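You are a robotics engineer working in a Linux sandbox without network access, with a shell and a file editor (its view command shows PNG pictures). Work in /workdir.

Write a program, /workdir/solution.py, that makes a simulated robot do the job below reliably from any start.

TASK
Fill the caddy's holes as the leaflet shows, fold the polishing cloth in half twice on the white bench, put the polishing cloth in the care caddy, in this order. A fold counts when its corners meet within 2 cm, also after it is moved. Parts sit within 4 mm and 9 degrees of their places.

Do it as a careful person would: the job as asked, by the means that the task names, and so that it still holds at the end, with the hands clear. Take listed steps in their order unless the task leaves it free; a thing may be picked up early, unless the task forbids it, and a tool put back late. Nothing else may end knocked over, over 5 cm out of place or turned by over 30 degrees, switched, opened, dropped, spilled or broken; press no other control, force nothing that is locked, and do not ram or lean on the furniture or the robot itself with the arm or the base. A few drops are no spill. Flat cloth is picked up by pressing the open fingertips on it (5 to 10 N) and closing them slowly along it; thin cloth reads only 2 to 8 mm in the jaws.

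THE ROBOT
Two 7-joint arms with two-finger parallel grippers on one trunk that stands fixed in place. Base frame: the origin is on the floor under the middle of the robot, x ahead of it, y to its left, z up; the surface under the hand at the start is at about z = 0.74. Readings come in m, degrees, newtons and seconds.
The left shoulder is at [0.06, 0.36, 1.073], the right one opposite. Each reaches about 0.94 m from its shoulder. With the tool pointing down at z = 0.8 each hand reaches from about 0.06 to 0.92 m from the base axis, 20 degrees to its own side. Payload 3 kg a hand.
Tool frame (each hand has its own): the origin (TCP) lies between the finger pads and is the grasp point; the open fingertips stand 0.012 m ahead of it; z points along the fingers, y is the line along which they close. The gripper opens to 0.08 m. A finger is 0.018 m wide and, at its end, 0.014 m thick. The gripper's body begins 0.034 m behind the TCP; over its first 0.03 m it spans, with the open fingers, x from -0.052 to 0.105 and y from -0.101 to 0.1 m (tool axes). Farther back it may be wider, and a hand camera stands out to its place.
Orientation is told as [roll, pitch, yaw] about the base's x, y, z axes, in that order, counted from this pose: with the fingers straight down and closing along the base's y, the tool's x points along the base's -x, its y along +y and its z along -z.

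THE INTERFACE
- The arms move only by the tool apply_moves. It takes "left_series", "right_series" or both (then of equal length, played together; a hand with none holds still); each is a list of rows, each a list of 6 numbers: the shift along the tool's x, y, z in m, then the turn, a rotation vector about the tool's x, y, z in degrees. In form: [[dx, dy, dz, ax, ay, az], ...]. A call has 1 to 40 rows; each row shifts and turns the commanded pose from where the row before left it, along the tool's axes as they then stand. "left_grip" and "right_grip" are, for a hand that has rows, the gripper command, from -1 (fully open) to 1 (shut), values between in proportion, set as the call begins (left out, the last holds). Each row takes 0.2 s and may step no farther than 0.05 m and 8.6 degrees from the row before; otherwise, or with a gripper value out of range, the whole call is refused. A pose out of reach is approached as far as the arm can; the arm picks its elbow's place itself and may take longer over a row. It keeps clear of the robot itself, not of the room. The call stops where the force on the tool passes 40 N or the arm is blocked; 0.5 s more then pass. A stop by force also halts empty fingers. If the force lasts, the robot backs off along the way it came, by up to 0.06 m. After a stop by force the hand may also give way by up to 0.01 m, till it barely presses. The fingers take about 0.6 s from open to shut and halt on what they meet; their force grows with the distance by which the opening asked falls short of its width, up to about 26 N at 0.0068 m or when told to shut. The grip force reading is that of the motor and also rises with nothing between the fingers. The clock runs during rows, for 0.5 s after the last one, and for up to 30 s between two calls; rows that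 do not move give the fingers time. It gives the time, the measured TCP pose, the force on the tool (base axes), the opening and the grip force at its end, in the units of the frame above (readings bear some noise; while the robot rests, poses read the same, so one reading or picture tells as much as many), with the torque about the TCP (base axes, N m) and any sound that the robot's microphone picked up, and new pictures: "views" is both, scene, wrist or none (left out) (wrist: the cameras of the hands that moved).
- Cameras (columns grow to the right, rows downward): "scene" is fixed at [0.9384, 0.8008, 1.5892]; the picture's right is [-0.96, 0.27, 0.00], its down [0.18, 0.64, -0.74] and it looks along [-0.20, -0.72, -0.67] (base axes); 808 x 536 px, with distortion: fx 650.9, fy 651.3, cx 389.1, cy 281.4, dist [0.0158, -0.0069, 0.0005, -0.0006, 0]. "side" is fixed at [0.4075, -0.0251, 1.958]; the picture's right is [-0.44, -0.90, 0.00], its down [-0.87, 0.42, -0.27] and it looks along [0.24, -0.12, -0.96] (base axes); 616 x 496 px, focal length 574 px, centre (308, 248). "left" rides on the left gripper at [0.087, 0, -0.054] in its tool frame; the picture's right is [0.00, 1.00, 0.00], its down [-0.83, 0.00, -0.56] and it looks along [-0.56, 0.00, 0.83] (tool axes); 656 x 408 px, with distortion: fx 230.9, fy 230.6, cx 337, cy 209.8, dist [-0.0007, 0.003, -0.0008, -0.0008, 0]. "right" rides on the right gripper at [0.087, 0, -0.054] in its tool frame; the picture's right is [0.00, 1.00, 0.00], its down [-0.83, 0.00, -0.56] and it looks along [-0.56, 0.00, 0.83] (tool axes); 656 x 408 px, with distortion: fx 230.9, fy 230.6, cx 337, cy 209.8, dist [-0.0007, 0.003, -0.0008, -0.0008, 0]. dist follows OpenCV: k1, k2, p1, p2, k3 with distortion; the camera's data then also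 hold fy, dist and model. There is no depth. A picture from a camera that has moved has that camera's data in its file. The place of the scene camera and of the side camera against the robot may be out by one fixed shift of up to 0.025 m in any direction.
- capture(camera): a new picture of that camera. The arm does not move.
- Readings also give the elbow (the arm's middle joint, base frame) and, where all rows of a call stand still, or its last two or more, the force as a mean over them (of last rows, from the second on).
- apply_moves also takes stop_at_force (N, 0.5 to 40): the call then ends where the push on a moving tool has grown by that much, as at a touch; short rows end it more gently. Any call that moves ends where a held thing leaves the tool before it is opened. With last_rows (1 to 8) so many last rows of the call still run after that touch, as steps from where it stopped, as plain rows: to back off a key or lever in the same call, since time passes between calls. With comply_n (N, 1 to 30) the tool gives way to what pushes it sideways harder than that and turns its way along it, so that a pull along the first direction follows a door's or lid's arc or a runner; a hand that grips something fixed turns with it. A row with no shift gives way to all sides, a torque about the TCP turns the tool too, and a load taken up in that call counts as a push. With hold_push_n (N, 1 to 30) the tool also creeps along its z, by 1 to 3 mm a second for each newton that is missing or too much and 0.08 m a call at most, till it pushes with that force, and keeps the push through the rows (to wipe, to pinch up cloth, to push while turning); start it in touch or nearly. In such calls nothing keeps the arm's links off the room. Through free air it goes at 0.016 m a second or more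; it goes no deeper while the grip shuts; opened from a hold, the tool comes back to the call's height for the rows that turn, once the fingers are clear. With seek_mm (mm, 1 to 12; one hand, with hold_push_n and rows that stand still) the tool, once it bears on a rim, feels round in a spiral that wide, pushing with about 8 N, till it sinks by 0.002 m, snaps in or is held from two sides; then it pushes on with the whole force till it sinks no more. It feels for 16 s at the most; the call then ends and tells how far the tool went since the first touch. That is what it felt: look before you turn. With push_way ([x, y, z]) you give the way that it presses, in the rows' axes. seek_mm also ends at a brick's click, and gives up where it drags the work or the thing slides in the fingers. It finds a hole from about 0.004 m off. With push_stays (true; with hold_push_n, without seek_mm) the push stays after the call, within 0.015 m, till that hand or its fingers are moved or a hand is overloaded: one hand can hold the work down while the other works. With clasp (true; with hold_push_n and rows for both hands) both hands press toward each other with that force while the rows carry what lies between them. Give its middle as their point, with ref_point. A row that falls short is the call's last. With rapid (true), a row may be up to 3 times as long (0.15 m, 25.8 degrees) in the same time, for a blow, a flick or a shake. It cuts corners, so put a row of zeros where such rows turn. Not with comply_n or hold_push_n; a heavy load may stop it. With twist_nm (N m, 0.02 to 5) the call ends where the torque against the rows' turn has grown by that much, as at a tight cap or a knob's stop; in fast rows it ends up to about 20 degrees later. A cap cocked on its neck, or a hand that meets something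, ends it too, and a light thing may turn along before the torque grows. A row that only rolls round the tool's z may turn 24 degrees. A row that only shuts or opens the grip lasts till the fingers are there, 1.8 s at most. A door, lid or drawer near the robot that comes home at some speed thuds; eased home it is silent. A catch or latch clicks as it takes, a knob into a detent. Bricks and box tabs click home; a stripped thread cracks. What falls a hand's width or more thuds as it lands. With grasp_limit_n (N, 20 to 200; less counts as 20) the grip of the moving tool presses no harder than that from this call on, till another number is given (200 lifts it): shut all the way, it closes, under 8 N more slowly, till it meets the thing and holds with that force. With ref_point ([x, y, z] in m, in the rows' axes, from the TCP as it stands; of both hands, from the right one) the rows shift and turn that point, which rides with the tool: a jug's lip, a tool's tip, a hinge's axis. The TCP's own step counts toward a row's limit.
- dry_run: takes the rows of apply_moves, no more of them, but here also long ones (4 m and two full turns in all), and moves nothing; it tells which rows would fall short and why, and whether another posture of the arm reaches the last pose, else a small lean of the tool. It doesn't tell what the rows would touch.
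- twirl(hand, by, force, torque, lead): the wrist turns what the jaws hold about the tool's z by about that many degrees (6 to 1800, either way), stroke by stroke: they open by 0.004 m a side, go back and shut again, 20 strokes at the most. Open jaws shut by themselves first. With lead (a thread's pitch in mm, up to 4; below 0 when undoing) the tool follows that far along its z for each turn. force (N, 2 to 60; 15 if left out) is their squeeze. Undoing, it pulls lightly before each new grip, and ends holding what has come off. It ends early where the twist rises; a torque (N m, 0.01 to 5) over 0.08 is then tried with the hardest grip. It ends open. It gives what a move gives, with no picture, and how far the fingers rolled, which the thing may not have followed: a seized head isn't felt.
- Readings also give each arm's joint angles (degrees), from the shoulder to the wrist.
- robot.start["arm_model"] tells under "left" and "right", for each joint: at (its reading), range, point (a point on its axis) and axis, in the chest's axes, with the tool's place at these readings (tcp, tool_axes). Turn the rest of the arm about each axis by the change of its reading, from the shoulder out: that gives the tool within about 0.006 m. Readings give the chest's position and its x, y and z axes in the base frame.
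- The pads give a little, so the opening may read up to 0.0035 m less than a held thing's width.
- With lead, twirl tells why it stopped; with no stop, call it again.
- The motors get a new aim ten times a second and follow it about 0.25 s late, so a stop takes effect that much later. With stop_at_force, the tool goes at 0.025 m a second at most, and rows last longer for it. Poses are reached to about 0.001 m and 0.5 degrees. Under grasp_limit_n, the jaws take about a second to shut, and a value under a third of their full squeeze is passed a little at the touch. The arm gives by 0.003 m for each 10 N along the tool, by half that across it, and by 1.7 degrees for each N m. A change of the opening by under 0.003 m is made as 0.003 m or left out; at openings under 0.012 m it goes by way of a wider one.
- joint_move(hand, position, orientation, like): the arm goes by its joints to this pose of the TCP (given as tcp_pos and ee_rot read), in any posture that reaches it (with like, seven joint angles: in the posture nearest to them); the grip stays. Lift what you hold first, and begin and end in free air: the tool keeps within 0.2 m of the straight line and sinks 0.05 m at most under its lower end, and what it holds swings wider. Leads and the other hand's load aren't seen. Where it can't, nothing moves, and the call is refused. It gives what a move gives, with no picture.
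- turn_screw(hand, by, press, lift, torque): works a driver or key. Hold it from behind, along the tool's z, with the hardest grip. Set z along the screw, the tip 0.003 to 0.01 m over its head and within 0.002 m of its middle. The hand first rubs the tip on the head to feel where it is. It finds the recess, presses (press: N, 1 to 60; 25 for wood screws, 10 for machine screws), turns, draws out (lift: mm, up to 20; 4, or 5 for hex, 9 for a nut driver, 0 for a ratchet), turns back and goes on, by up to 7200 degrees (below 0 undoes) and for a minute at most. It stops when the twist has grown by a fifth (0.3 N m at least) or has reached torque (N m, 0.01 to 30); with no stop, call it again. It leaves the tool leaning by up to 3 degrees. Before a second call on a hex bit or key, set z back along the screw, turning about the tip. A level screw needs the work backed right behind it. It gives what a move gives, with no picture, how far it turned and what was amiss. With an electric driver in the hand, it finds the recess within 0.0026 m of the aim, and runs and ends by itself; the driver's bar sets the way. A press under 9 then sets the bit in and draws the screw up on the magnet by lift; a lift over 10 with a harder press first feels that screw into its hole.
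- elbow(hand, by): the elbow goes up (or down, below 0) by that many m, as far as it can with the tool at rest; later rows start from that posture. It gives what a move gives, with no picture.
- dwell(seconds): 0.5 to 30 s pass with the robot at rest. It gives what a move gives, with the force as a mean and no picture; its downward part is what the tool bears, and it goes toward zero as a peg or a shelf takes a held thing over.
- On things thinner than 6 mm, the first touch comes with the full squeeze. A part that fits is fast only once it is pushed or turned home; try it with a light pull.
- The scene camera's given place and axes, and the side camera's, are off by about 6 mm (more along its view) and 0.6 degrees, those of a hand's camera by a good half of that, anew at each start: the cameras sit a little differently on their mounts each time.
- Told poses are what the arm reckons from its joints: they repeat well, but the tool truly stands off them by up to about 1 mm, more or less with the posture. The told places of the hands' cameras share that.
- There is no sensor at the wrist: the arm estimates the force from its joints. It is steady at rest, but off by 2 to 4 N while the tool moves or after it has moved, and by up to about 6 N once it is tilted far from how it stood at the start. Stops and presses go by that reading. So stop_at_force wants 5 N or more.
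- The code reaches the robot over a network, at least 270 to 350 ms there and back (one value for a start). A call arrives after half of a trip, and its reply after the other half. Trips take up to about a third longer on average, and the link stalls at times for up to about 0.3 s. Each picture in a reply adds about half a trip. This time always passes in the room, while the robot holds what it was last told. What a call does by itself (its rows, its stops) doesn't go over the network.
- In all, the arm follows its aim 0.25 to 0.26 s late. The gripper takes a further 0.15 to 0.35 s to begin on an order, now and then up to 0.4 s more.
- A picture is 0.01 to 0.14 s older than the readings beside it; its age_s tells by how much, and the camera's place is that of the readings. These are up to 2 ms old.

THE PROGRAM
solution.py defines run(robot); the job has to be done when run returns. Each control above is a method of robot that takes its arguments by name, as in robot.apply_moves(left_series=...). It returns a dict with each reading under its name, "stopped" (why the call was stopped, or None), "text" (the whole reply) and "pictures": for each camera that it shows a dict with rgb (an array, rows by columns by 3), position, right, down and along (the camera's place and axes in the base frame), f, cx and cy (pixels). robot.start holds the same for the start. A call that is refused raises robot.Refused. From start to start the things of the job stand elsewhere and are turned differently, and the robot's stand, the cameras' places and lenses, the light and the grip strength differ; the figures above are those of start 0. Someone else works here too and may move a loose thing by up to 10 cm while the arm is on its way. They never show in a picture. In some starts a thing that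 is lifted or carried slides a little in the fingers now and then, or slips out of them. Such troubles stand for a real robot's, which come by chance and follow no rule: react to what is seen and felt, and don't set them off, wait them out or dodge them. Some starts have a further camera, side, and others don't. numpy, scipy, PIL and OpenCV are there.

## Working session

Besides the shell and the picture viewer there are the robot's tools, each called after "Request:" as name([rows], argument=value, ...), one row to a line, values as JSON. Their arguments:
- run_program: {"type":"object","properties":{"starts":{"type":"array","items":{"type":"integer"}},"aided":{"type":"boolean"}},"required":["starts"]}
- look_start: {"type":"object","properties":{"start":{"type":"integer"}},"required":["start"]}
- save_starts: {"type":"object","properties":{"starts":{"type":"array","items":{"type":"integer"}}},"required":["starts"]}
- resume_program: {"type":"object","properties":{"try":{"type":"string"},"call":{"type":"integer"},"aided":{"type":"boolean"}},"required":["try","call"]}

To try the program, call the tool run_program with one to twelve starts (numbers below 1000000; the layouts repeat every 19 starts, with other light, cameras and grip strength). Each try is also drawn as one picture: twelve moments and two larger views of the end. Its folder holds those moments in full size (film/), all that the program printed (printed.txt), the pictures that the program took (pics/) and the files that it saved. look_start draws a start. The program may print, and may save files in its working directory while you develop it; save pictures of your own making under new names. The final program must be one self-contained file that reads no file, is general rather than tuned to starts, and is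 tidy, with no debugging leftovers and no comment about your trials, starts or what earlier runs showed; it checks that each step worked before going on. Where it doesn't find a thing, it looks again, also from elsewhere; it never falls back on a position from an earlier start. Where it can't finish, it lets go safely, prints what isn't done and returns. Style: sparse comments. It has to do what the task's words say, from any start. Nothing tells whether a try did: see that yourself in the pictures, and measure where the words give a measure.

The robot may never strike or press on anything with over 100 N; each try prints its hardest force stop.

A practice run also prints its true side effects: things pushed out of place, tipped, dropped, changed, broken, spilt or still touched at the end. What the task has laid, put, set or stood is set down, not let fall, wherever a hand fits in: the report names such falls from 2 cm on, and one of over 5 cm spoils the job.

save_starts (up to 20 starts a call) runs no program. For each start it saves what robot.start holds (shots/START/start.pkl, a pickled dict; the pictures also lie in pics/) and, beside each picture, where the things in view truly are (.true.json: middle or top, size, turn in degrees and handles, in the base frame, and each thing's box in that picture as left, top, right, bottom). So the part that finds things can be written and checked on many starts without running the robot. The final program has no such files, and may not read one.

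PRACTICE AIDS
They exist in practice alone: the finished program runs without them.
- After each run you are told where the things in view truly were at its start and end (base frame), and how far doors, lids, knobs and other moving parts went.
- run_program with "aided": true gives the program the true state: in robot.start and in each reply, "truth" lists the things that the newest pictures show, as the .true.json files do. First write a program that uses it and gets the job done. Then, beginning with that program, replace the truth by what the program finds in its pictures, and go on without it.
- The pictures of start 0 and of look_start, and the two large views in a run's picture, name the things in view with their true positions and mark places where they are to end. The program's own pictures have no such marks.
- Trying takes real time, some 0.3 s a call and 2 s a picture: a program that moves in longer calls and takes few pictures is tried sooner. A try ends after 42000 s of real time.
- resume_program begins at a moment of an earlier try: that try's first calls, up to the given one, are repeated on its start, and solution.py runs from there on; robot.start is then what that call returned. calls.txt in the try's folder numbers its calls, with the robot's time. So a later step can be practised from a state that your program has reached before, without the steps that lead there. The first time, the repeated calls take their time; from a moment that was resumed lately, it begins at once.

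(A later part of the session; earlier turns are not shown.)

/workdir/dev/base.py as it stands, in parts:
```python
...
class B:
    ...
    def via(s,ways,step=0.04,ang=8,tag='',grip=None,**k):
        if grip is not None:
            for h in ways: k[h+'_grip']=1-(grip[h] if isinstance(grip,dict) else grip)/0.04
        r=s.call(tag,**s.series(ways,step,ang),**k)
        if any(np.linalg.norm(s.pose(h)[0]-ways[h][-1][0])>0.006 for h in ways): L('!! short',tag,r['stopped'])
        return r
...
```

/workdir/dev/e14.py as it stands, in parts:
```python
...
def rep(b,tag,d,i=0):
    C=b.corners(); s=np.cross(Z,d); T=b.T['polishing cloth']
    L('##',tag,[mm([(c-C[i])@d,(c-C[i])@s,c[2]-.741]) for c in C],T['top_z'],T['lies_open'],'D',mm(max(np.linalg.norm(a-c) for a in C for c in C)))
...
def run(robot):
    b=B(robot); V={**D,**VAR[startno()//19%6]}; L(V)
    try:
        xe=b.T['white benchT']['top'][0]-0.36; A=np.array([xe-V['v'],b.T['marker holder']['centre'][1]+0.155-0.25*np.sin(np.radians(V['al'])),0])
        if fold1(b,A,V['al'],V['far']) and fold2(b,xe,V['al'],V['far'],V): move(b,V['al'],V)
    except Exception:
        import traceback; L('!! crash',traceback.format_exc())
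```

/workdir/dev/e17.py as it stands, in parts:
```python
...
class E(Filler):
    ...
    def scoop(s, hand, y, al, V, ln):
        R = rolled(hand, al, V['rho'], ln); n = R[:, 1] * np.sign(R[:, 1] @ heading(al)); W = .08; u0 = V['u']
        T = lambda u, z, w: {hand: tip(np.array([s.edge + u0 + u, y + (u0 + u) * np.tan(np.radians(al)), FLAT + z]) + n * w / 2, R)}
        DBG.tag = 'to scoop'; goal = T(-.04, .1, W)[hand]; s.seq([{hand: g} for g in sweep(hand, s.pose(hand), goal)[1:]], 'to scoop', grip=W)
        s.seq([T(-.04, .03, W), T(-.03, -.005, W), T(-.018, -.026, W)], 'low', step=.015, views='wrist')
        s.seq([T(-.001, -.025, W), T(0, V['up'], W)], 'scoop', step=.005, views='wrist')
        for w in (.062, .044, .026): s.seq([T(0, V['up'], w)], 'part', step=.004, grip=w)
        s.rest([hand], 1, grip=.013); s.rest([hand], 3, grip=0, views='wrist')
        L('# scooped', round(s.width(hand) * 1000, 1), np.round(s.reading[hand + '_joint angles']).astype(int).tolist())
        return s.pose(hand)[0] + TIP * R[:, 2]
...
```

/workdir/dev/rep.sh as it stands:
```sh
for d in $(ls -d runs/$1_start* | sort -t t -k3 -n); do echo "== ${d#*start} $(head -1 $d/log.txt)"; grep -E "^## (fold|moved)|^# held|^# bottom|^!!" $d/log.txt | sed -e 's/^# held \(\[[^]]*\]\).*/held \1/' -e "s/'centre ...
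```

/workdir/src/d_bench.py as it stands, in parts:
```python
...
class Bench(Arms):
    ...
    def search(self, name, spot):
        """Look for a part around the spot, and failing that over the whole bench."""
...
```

```bash
cd /workdir; cat > dev/rep.py <<'E'
# rep.py RUN [starts]: short report; stops after the second "short"/stall
import sys,glob,re
run=sys.argv[1]; W=int(sys.argv[2]) if len(sys.argv)>2 else 150
for d in [f'/workdir/runs/{run}_start{s}' for s in sys.argv[3:]] or sorted(glob.glob(f'/workdir/runs/{run}_start*')):
    L=open(d+'/log.txt').read().split('\n'); n=int(d.split('start')[-1]); print('==',n,'L%d'%(n%19),L[0][:W] if L[0].startswith('{') else ''); bad=0; probes=0
    for i,l in enumerate(L):
        if l.startswith('# probe'): probes+= not re.search(r' 0 0 ',l)
        if l.startswith('!! crash'): print('CRASH',[x.strip()[:120] for x in L[i:i+30] if re.match(r'\S*(Trouble|Error|Refused)',x)][:1],[x.strip()[-30:] for x in L[i:i+14] if 'File' in x][-1:],'probes',probes)
        elif l.startswith('!! short') or ('!! stopped' in l and 'changed by' not in l):
            bad+=1
            if bad<3: print(l[:W] if l[0]=='!' else ' '.join(l.split()[:2])+l[l.index(' w '):][:W])
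        elif bad<3 and (l.startswith(('##','# over','# scooped','# pinch','# note')) or re.match(r'# held \[\S+, \S+\]$',l)): print(l[:W].lstrip('# '))
E
python dev/rep.py 023 150 388 384 394 383; grep -A14 '!! crash' runs/023_start397/log.txt | grep -v '^    ' | head -8 | cut -c1-150;  grep -B28 '!! crash' runs/023_start397/log.txt | cut -c1-150 | head -28; grep -n -A6 'def fold1' dev/e14.py | cut -c1-200; grep -n "tag='lay'" dev/e14.py | cut -c1-200
```

```text
== 388 L8 {'SPAN': 0.122, 'PULL': -0.025, 'LEAN': 8, 'LAND': 0.006, 'ASIDE': 0.015, 'OVERHANG4': 0.021, 'ROLL': 24}
down polish w 0.0234 61.1 J [21, 62, 16, 62, -37, 40, -134] !! stopped in row 1 (right hand): the force on the tool passed its limit at 40 N (the readings are fr
flat [[-2,0],[-1,0],[3,0],[0,0]]
held [2.2, 1.9]
!! short hoist [([-0.8, 0.2, -3.1], 0), ([-0.3, 0.0, -6.9], 0)]
hoist [[15,5,28],[-282,-14,18],[-288,-21,16],[0,0,24]] 0.909 0.13 D 304
strip near [[-5,0,-1],[-18,-23,-6]] far [[2,0,-1],[-15,-3,-1]] over [11,24] seen [[-12,-158],[291,-149],[297,2]] 237
over [19.0, 24.0] edge err 0.8
== 384 L4 {}
flat [[-1,-1],[-1,-1],[-1,-1],[0,-1]]
held [2.0, 2.0]
hoist [[15,5,25],[-282,-2,22],[-284,-13,19],[0,0,21]] 0.913 0.12 D 300
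strip near [[0,3,-1],[-12,-17,-6]] far [[1,1,-1],[-13,-4,-1]] over [12,24] seen [[-8,-152],[293,-146],[302,6]] 116
over [23.0, 24.0] edge err 1.1
scooped left 2.0
!! short to scoop [([12.5, -26.0, 19.9], 4)]
!! short low [([-0.6, -25.9, 125.0], 4)]
CRASH ["<run_path>.Trouble: the strip's corners could not be gripped"] ['py", line 1194, in second_fold'] probes 0
== 394 L14 {'SPAN': 0.122, 'PULL': -0.025, 'LEAN': 8, 'LAND': 0.006, 'ASIDE': 0.015, 'OVERHANG4': 0.021, 'ROLL': 24}
flat [[0,0],[5,1],[-1,1],[0,1]]
held [2.2, 1.8]
hoist [[19,12,26],[-281,20,26],[-299,20,40],[0,0,23]] 0.91 0.13 D 318
!! short lay [([-0.9, 110.8, 101.6], 45), ([0.2, 100.5, 90.8], 0)]
!! short lay [([0.6, 0.2, -69.9], 0), ([0.5, -0.5, -82.0], 0)]
strip near [[5,3,-25],[9,-10,-43]] far [[20,-35,-1],[5,-35,-1]] over [21,17] seen [[16,-84],[291,-38],[277,40]] 177
over [28.9, -539.4] edge err 0.6
scooped left 2.9
scooped right 0.0
scooped [[257,23,-9],[-46,11,-5],[-31,8,-52],[242,23,-9]] 0.786 0.28 D 303
CRASH ["<run_path>.Trouble: the strip's corners could not be gripped"] ['py", line 1194, in second_fold'] probes 0
== 383 L3 {'TWIST': 60, 'IRON': 0.015, 'LAND': 0.012, 'ASIDE': 0.03, 'OVERHANG4': 0.015}
flat [[-3,0],[-4,-2],[-3,0],[-1,0]]
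held [2.0, 2.0]
hoist [[15,4,31],[-285,-10,24],[-290,-16,20],[0,0,23]] 0.914 0.13 D 306
strip near [[2,2,-1],[-10,-16,-6]] far [[3,0,-1],[-12,-2,-1]] over [13,25] seen [[-7,-151],[297,-145],[302,8]] 163
over [24.0, 24.0] edge err -0.8
scooped left 2.0
scooped right 2.2
scooped [[280,20,-10],[-1,17,17],[-1,-3,24],[265,18,-10]] 0.777 0.48 D 284
lifted 0.000 [[3,0,-1],[-186,-1,146],[-186,-21,153],[-12,-2,-1]] 0.896 0.33 D 245
landed [[4,2,3],[-29,-3,25],[-29,-22,33],[-11,-1,-1]] 0.779 0.25 D 51
!! short loose [([0.1, 0.2, 0.0], 0), ([-0.6, -1.6, -5.4], 0)]
fold2 [[5,4,-1],[-2,7,-1],[8,-17,1],[-10,1,-1]] 0.761 0.27 D 26
square [[15,3,0],[8,6,0],[18,-18,2],[0,0,0]] 0.761 0.27 D 26
edge 14.0 [[-9,48,-2],[-13,41,-1],[11,51,0],[-7,32,-2]] 0.76 0.27 D 26
scooped right 1.8
scooped4 [[-13,49,-11],[-12,41,6],[7,52,-7],[-11,32,-11]] 0.76 0.27 D 27
hung [[62,2,85],[45,7,310],[52,13,283],[0,0,80]] 1.051 0.13 D 234
down [[49,-12,6],[53,113,29],[71,89,6],[0,0,5]] 0.805 0.24 D 127
END [-16.4, -22.6] [[50,-12,6],[50,128,6],[71,90,6],[0,0,5]] 0.804 0.26 D 140
clock 403.1
!! crash Traceback (most recent call last):
  File "solution.py", line 1274, in run
  File "solution.py", line 1000, in stow
  File "solution.py", line 892, in pick
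  File "solution.py", line 888, in plan
<run_path>.Trouble: no way was found to grip the red crayon

  search red crayon l [0.5002, 0.48, 1.0604] [0.2, -0.1, -59.7] F [0.7, 0.1, 0.3] w 0.08 220.5 J [-1, -15, -13, 137, -4, 58, -72]  
  carry brush r [0.6036, 0.0126, 0.8576] [0.0, -11.8, -20.9] F [-1.6, 0.6, -1.7] w 0.014 145.4 J [38, 33, -3, 107, -15, 34, 69]  
  carry brush r [0.551, -0.3539, 0.935] [0.0, -11.8, 5.9] F [-0.5, 2.0, 1.6] w 0.014 149.9 J [13, -1, -13, 146, 2, 23, -7]  
# held (1.0, np.float64(0.0), 0, 0.57, 0.52) brush ([0.9, -0.9, -0.8], 0) 1.0 0
# hole brush [1.0, 1.1]
  in brush r [0.5328, -0.3549, 0.8767] [0.2, -12.3, 5.3] F [-2.1, 3.0, 0.8] w 0.014 151.9 J [13, 6, -11, 150, 10, 12, -13]  
  in brush r [0.533, -0.3551, 0.8567] [0.0, -11.8, 5.8] F [0.0, -0.2, 0.8] w 0.014 153.8 J [12, 9, -9, 150, 13, 9, -16]  
  in brush r [0.5319, -0.3556, 0.8251] [-0.1, -11.8, 5.9] F [-0.5, 0.8, 0.1] w 0.014 157.1 J [8, 15, -4, 149, 18, 4, -20] !! stopped in row 12 (right 
# probe brush 0 0 0.1
  up brush r [0.5319, -0.3556, 0.8251] [-0.1, -11.8, 5.9] F [-0.7, 1.3, 0.0] w 0.0269 158.4 J [8, 15, -4, 149, 18, 4, -20]  
  up brush r [0.5309, -0.3556, 0.9097] [-0.1, -12.0, 5.3] F [-1.3, 0.9, -1.2] w 0.0269 160.1 J [14, 0, -14, 151, 3, 17, -7]  
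# seated 160 brush ([2.4, -0.3, 0.1], 0) 1.0 0
# plan red crayon right -48 0.047 0.037 [ 0.4969 -0.3609  0.748 ]
  hover red crayon r [0.6582, -0.0602, 0.896] [-0.1, 48.0, 111.6] F [-0.3, 2.8, -0.7] w 0.042 168.4 J [40, 42, -3, 87, -46, 74, -51]  
# hover red crayon ([-0.5, -1.8, 0.0], 0) 1.0 0.56
  down red crayon r [0.6577, -0.0609, 0.7912] [-0.1, 48.0, 111.6] F [-0.2, 3.7, 0.7] w 0.042 173.8 J [40, 53, -4, 84, -47, 68, -46]  
  down red crayon r [0.6577, -0.0608, 0.7914] [-0.1, 48.0, 111.6] F [-0.1, 3.8, 0.7] w 0.0191 175.7 J [40, 53, -4, 84, -47, 68, -46]  
  carry red crayon r [0.658, -0.0619, 0.8255] [0.0, 48.0, 111.6] F [1.1, 1.6, -1.0] w 0.0191 177.2 J [40, 49, -3, 86, -47, 70, -48]  
  carry red crayon r [0.6109, -0.1115, 0.8665] [-0.1, 47.9, 121.5] F [0.8, 3.8, 0.1] w 0.0 179.2 J [39, 31, -4, 111, -56, 59, -46] !! stopped in row 3
  up red crayon r [0.611, -0.1113, 0.8666] [0.0, 47.9, 121.6] F [0.7, 3.8, 0.0] w 0.032 180.8 J [39, 31, -4, 110, -56, 59, -46]  
  up red crayon r [0.6108, -0.1115, 0.9104] [0.0, 47.8, 121.6] F [-1.3, 2.7, -1.8] w 0.032 182.1 J [39, 26, -4, 111, -55, 62, -50]  
  search red crayon r [0.5789, -0.073, 0.9796] [0.1, 4.9, -49.9] F [0.1, 1.0, -0.2] w 0.08 189.5 J [39, 14, -12, 114, 10, 53, 72]  
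  search red crayon r [0.5727, -0.1439, 0.9791] [-0.1, 5.0, 40.0] F [-0.7, 2.0, 1.6] w 0.08 193.8 J [29, 10, -6, 119, -1, 56, -16]  
  search red crayon r [0.6433, -0.1504, 0.9804] [0.1, 5.0, 129.7] F [-1.4, 3.1, -0.6] w 0.08 198.1 J [22, 17, -1, 110, -6, 51, -106]  
# locate red crayon ([0.3, -0.6, 0.0], 90) 0.0 0.81
  search red crayon r [0.5783, -0.0036, 0.9404] [-0.1, 5.0, -49.6] F [-0.4, 0.6, -0.2] w 0.08 207.8 J [49, 24, -17, 107, 15, 52, 74]  
  search red crayon r [0.5722, -0.0738, 0.9399] [0.3, 4.8, 39.8] F [-0.7, 1.9, -0.3] w 0.08 212.1 J [36, 18, -7, 114, 2, 53, -12]  
  search red crayon r [0.6435, -0.0793, 0.94] [0.0, 5.1, 130.1] F [-0.9, 0.5, 0.7] w 0.08 216.4 J [24, 25, 2, 105, -8, 50, -98]  
# locate red crayon ([0.1, -0.3, -0.0], 90) 0.0 0.79
12:def fold1(b,A,al,far,W=0.04):
13-    C=b.corners(); f=unit(at(C[3]+C[2]-C[0]-C[1],0)); phi=ang(f)+90; c=C.mean(0)+f*0.0035
14-    d,s=dirv(al),dirv(al+90); p1=al+180*(far=='right'); ln=(0,-10) if far=='right' else (0,10)
15-    b.go(pair(at(c,0.9),phi,0.15),grip=W)
16-    ok=b.pinch(pair(c,phi,0.131),{h:W for h in H},3,7); L('# held',[b.r[h+'_grip_width']*1000 for h in H])
17-    if not ok: return
18-    G=A+d*0.151+s*(0.132-0.145); c2=G-s*0.02
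23:    seq(b,[pair(at(G+s*u,ZT+z),p1,0.131,ln) for u,z in SW],tag='lay')
```

```bash
cd /workdir; grep -E 'brush' runs/023_start391/log.txt | head -16 | cut -c1-170; echo; grep -E 'brush' runs/023_start392/log.txt | head -22 | cut -c1-150
```

```text
# locate brush ([0.3, -0.1, 0.1], 0) 1.0 0.65
# plan brush right -12 0.049 0.049 [ 0.5277 -0.225   0.748 ]
  hover brush r [0.531, -0.0729, 0.8946] [0.0, 12.4, 36.3] F [1.1, -0.1, 0.8] w 0.0372 170.3 J [-103, -30, 132, 116, 24, 59, -21]  
# hover brush ([0.6, -0.4, 0.1], 0) 1.0 0.54
  down brush r [0.5326, -0.0735, 0.8229] [0.2, 12.0, 36.4] F [0.5, -1.3, 0.8] w 0.0372 174.2 J [-107, -38, 137, 115, 32, 53, -26]  
  down brush r [0.5322, -0.0731, 0.8231] [0.2, 12.0, 36.4] F [0.1, -1.4, -0.2] w 0.0143 175.6 J [-107, -38, 137, 115, 32, 53, -26]  
  carry brush r [0.5317, -0.0736, 0.8582] [0.2, 12.0, 36.3] F [0.1, -1.5, -0.6] w 0.0148 177.0 J [-105, -34, 134, 116, 28, 55, -24]  
  carry brush r [0.5596, -0.1684, 0.9352] [-0.1, 11.9, 60.9] F [0.6, 0.5, 0.7] w 0.0148 179.8 J [-105, -21, 126, 122, 11, 56, -47]  
# held (19.0, np.float64(2.3), 0, 0.63, 0.3) brush ([-0.2, 1.1, -1.6], 2) 1.0 0
# hole brush [-0.5, -0.2]
  in brush r [0.5276, -0.2247, 0.8948] [0.1, 12.0, 61.4] F [0.5, 0.7, 1.4] w 0.0148 182.1 J [-105, -18, 124, 133, 9, 46, -50]  
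  in brush r [0.5272, -0.2245, 0.8757] [0.1, 12.1, 61.4] F [1.2, 1.1, 1.6] w 0.0148 183.7 J [-107, -21, 126, 133, 13, 44, -52]  
  in brush r [0.5275, -0.2236, 0.8698] [0.1, 12.1, 60.9] F [0.7, -0.2, 1.3] w 0.0148 185.3 J [-108, -22, 127, 133, 14, 43, -52] !! stopped in row 4 (right hand): the forc
# probe brush 0 0 25.7
  in brush r [0.5277, -0.2238, 0.876] [0.1, 12.0, 61.4] F [-0.4, 0.9, 1.2] w 0.0148 186.4 J [-107, -21, 126, 133, 13, 44, -52]  
  in brush r [0.5289, -0.2224, 0.8758] [-0.3, 11.8, 60.9] F [-0.5, 1.0, 1.0] w 0.0148 187.6 J [-107, -21, 126, 133, 13, 44, -51]  

# locate brush ([-0.5, 0.1, 0.1], 0) 1.0 0.67
# plan brush right -12 0.049 0.049 [ 0.5706 -0.3523  0.748 ]
  hover brush r [0.5219, -0.133, 0.8956] [0.2, 12.1, -78.7] F [0.6, 0.0, 0.5] w 0.0372 141.7 J [29, 10, -5, 136, 23, 33, 84]  
# hover brush ([0.4, 1.1, 0.1], 0) 1.0 0.6
  down brush r [0.5216, -0.1325, 0.8227] [-0.2, 11.7, -78.8] F [-0.1, 1.4, 0.8] w 0.0372 145.7 J [30, 20, -4, 134, 30, 26, 78]  
  down brush r [0.5217, -0.1326, 0.8228] [-0.1, 11.7, -78.8] F [0.0, 1.4, 0.8] w 0.0143 147.2 J [30, 20, -4, 134, 30, 26, 78]  
  carry brush r [0.5216, -0.1324, 0.8576] [-0.2, 11.7, -78.8] F [1.5, 0.8, -0.5] w 0.0149 148.7 J [31, 15, -6, 135, 27, 30, 81]  
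  carry brush r [0.5648, -0.4177, 0.9346] [0.0, 12.0, -94.4] F [1.3, -0.6, 0.8] w 0.0149 152.8 J [13, 6, -22, 134, 21, 44, 70]  
# held (18.0, np.float64(2.3), 0, 0.78, 0.37) brush ([0.9, 1.0, 0.8], 3) 1.0 0
# hole brush [-0.0, 1.1]
  in brush r [0.5712, -0.351, 0.8939] [-0.1, 12.2, -94.1] F [0.9, 0.1, 0.9] w 0.0149 155.2 J [16, 11, -17, 134, 26, 37, 72]  
  in brush r [0.5709, -0.3515, 0.8748] [-0.1, 12.2, -94.1] F [0.3, 0.5, 1.2] w 0.0149 156.8 J [16, 14, -16, 134, 28, 35, 70]  
  in brush r [0.5711, -0.3514, 0.8708] [-0.1, 12.1, -94.0] F [-0.2, 0.4, 0.5] w 0.0149 158.5 J [16, 14, -16, 134, 29, 35, 70] !! stopped in row 4 (rig
# probe brush 0 0 27.7
  in brush r [0.5711, -0.3512, 0.8764] [0.4, 12.0, -94.0] F [0.3, 0.9, 0.3] w 0.0149 159.6 J [16, 13, -16, 135, 28, 35, 70]  
  in brush r [0.5712, -0.3537, 0.8776] [-0.3, 11.7, -94.6] F [0.2, 0.3, 0.3] w 0.0149 160.7 J [16, 13, -17, 134, 27, 36, 72]  
  in brush r [0.5714, -0.354, 0.8432] [-0.1, 12.2, -94.1] F [0.6, 0.3, 1.2] w 0.0149 164.3 J [14, 18, -14, 134, 32, 32, 66] !! stopped in row 13 (righ
# probe brush 2.5 0 0.1
  up brush r [0.5714, -0.354, 0.8432] [-0.1, 12.2, -94.1] F [0.8, 0.4, 0.9] w 0.0268 165.8 J [14, 18, -14, 134, 32, 32, 66]  
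  up brush r [0.5703, -0.3537, 0.9099] [-0.1, 12.1, -94.1] F [0.4, 0.1, -0.4] w 0.0268 167.3 J [16, 9, -18, 135, 24, 39, 74]  
# seated 167 brush ([1.0, -0.4, 0.1], 0) 1.0 0
```

```bash
cd /workdir; ls; ls src dev; wc -l src/*.py; cat src/a_head.py src/c_arms.py
```

```text
__pycache__
dev
pics
runs
shots
solution.py
src
start0
v
dev:
base.py
build.sh
cl.py
cl2.py
col.py
data.py
dbg.py
e10.py
e11.py
e12.py
e13.py
e14.py
e15.py
e16.py
e17.py
e2.py
e3.py
e4.py
e5.py
e6.py
e7.py
e8.py
e9.py
edge.py
fake.py
fake2.py
geo.py
kin.py
lay.py
mont.py
ov.py
p1.py
p2.py
prof.py
rep.py
rep.sh
sh2.py
show.py
t1.py
tags.py
v1.py
v10.py
v11.py
v12.py
v2.py
v3.py
v4.py
v5.py
v6.py
v7.py
v8.py
v9.py
var.py
wave.py
z_full.py
z_parts.py

src:
a_head.py
b1_view.py
b2_parts.py
b3_cloth.py
c_arms.py
d_bench.py
e_fill.py
f_cloth.py
   81 src/a_head.py
  165 src/b1_view.py
  211 src/b2_parts.py
   51 src/b3_cloth.py
  107 src/c_arms.py
  147 src/d_bench.py
  219 src/e_fill.py
  240 src/f_cloth.py
 1221 total
"""Fill the care caddy, fold the polishing cloth twice and lay it in the caddy's tray."""
from collections import namedtuple

import cv2
import numpy as np
from scipy import ndimage
from scipy.optimize import least_squares
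from scipy.spatial.transform import Rotation as Rot

X, Y, Z = np.eye(3)
DOWN = np.diag([-1.0, 1.0, -1.0])
HANDS = ("left", "right")
SHOULDER = {"left": np.array([0.06, 0.36, 1.073]), "right": np.array([0.06, -0.36, 1.073])}
BENCH, FLAT, TRAY, SOCKET, HOLDER_TOP, RIM = 0.740, 0.7415, 0.746, 0.748, 0.760, 0.7745
CADDY, HOLDER = (0.266, 0.26), (0.164, 0.036)
TIP, CAMERA = 0.012, np.array([0.087, 0, -0.054])
LEAFLET_SLOPE = 0.635

# Lengths in mm. hole: place along the row and radius; hold: grip height and width;
# bands: from, to, radius and colour.
Kind = namedtuple("Kind", "hole hold bands")
KINDS = {
    "polish bottle": Kind((99, 22.1), (110, 24), [(0, 50.3, 21, "blue"), (50.3, 80.8, 21, "label"),
                                                  (80.8, 88, 20.8, "blue"), (100.3, 117, 11.8, "white")]),
    "oil bottle": Kind((44, 18.1), (95, 24), [(0, 34.8, 17, "brown"), (42.3, 65.5, 17, "label"),
                                              (65.5, 74, 16.8, "brown"), (85.8, 102, 11.9, "black")]),
    "marker": Kind((2, 10.2), (80, 19), [(0, 60, 9, "grey"), (60, 96, 9.2, "black")]),
    "brush": Kind((-34, 8.2), (77, 15), [(0, 71, 6.9, "green"), (87.6, 102.3, 7.3, "cream")]),
    "red crayon": Kind((-70, 11.2), (51, 20), [(0, 58, 10, "red"), (58, 72, 8.4, "black")]),
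    "yellow crayon": Kind((-108, 11.2), (51, 20), [(0, 58, 10, "yellow"), (58, 72, 8.4, "tan")]),
}


class Trouble(Exception):
    pass


def unit(v):
    return v / np.maximum(np.linalg.norm(v, axis=-1, keepdims=True), 1e-9)


def norm(v):
    return np.linalg.norm(v, axis=-1)


def at(p, z):
    return np.array([p[0], p[1], z])


def heading(deg):
    a = np.radians(deg)
    return np.stack([np.cos(a), np.sin(a), 0 * a], -1)


def bearing(v):
    return np.degrees(np.arctan2(v[1], v[0]))


def wrap(deg):
    return (deg + 180) % 360 - 180


def about(axis, deg):
    return Rot.from_rotvec(unit(axis) * np.radians(deg)).as_matrix()


def ori(yaw, lean=0.0):
    """Tool axes; a positive lean tips the fingers away from the camera's side."""
    return Rot.from_euler("yz", [-lean, yaw], degrees=True).as_matrix() @ DOWN


def angle_between(a, b):
    return np.degrees(Rot.from_matrix(a.T @ b).magnitude())


def height(name):
    return KINDS[name].bands[-1][1] / 1000


def radius(name):
    return KINDS[name].bands[0][2] / 1000


class Arms:
    """Absolute poses on top of the robot's relative rows."""

    def __init__(self, robot):
        self.robot, self.reading = robot, robot.start

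    def pose(self, hand):
        turn = Rot.from_euler("xyz", self.reading[hand + "_ee_rot"], degrees=True)
        return np.array(self.reading[hand + "_tcp_pos"]), turn.as_matrix() @ DOWN

    def width(self, hand):
        return self.reading[hand + "_grip_width"]

    def rows(self, ways, step, turn):
        now = {h: self.pose(h) for h in ways}
        rows = {h: [] for h in ways}
        for goals in zip(*ways.values()):
            legs = {h: (p - now[h][0], Rot.from_matrix(now[h][1].T @ R).as_rotvec()) for h, (p, R) in zip(ways, goals)}
            n = max(1, *(int(np.ceil(max(norm(s) / step, np.degrees(norm(w)) / turn))) for s, w in legs.values()))
            for h, (shift, w) in legs.items():
                for i in range(n):
                    axes = now[h][1] @ Rot.from_rotvec(w * i / n).as_matrix()
                    rows[h].append([*(shift @ axes / n).tolist(), *(np.degrees(w) / n).tolist()])
            now = dict(zip(ways, goals))
        return rows

    def play(self, rows, grip=None, **options):
        if grip is not None:
            for h in rows:
                options[h + "_grip"] = float(np.clip(1 - (grip[h] if isinstance(grip, dict) else grip) / 0.04, -1, 1))
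        for i in range(0, len(next(iter(rows.values()))), 40):
            self.reading = self.robot.apply_moves(**{h + "_series": r[i:i + 40] for h, r in rows.items()}, **options)
            DBG.call(self.reading, rows)  #D
            if self.reading["stopped"]:
                return False
        return True

    def follow(self, ways, step=0.04, turn=8.0, **options):
        """Move through the poses; tell whether the last one was reached."""
        done = self.play(self.rows(ways, step, turn), **options)
        if done and not all(self.near(h, way[-1]) for h, way in ways.items()): L('!! short', DBG.tag, [(mm(self.pose(h)[0] - w[-1][0]), round(angle_between(self.pose(h)[1], w[-1][1]))) for h, w in ways.items()])  #D
        return done and all(self.near(h, way[-1]) for h, way in ways.items())

    def near(self, hand, goal, within=0.005):
        p, R = self.pose(hand)
        return norm(p - goal[0]) < within and angle_between(R, goal[1]) < 4

    def go(self, hand, p, R, **options):
        return self.follow({hand: [(p, R)]}, **options)

    def shift(self, hands, by, **options):
        return self.follow({h: [(self.pose(h)[0] + by, self.pose(h)[1])] for h in hands}, **options)

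    def rest(self, hands, count, **options):
        return self.play({h: [[0.0] * 6] * count for h in hands}, **options)

    def reaches(self, hand, way):
        rows = self.rows({hand: way}, 0.3, 45.0)[hand]
        try:
            return "every row is in reach" in self.robot.dry_run(**{hand + "_series": rows})["text"]
        except self.robot.Refused:
            return False


def hand_gap(p, R, opening, balls):
    """Distance from the hand to the bench and to the balls (x, y, z, radius)."""
    w = opening / 2
    low = np.array([[-0.010, w, -0.012], [-0.011, w, -0.04], [-0.052, -1, -0.11], [-0.07, -1, -0.28]])
    high = np.array([[0.010, w + 0.016, TIP], [0.011, w + 0.028, -0.012], [0.105, 0.101, -0.034], [0.07, 0.07, -0.11]])
    q = (balls[:, :3] - p) @ R
    q[:, 1] = abs(q[:, 1])
    gap = norm(np.maximum(np.maximum(low - q[:, None], q[:, None] - high), 0)).min(1) - balls[:, 3]
    drop = np.minimum(low[2] * R[2], high[2] * R[2])
    return min(gap.min(initial=1), p[2] + drop[0] + drop[2] - 0.101 * abs(R[2, 1]) - BENCH)


def ease(hand, p, R):
    """How far (m, roughly) a pose is from the arm's full stretch, full fold and straight wrist."""
    z = R[:, 2]
    out = p - 0.21 * z - SHOULDER[hand]
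    wrist = out - 0.088 * unit(out - (out @ z) * z)
    span = norm(wrist)
    if span > 0.719:
        return 0.719 - span
    bend = np.arccos(np.clip((span ** 2 + 0.393 ** 2 - 0.327 ** 2) / (2 * span * 0.393), -1, 1)) - 0.21
    forearm = about(np.cross(Z, wrist), np.degrees(bend)) @ unit(wrist)
    return min(0.719 - span, span - 0.2, 0.1 * np.arccos(np.clip(forearm @ z, -1, 1)))


def yaw_range(hand, p):
    middle = bearing(p - SHOULDER[hand]) + (45 if hand == "right" else -45)
    return middle - 150, middle + 150


def sweep(hand, a, b, turn=45.0, step=1.0):
    """Poses from a to b that roll the wrist the way its range allows."""
    ends = []
    for p, R in (a, b):
        lean = Rot.from_rotvec(unit(np.cross(R[:, 2], Z)) * np.arccos(np.clip(-R[2, 2], -1, 1)))
        middle = np.mean(yaw_range(hand, p))
        yaw = middle + wrap(bearing(-lean.inv().apply(R[:, 0])) - middle)
        ends.append(np.r_[p, lean.as_rotvec(degrees=True) @ about(Z, yaw), yaw])
    change = ends[1] - ends[0]
    count = int(max(norm(change[3:]) / turn, norm(change[:3]) / step)) + 2
    return [(x[:3], about(Z, x[6]) @ about(x[3:6], norm(x[3:6])) @ DOWN) for x in np.linspace(*ends, count)]
```

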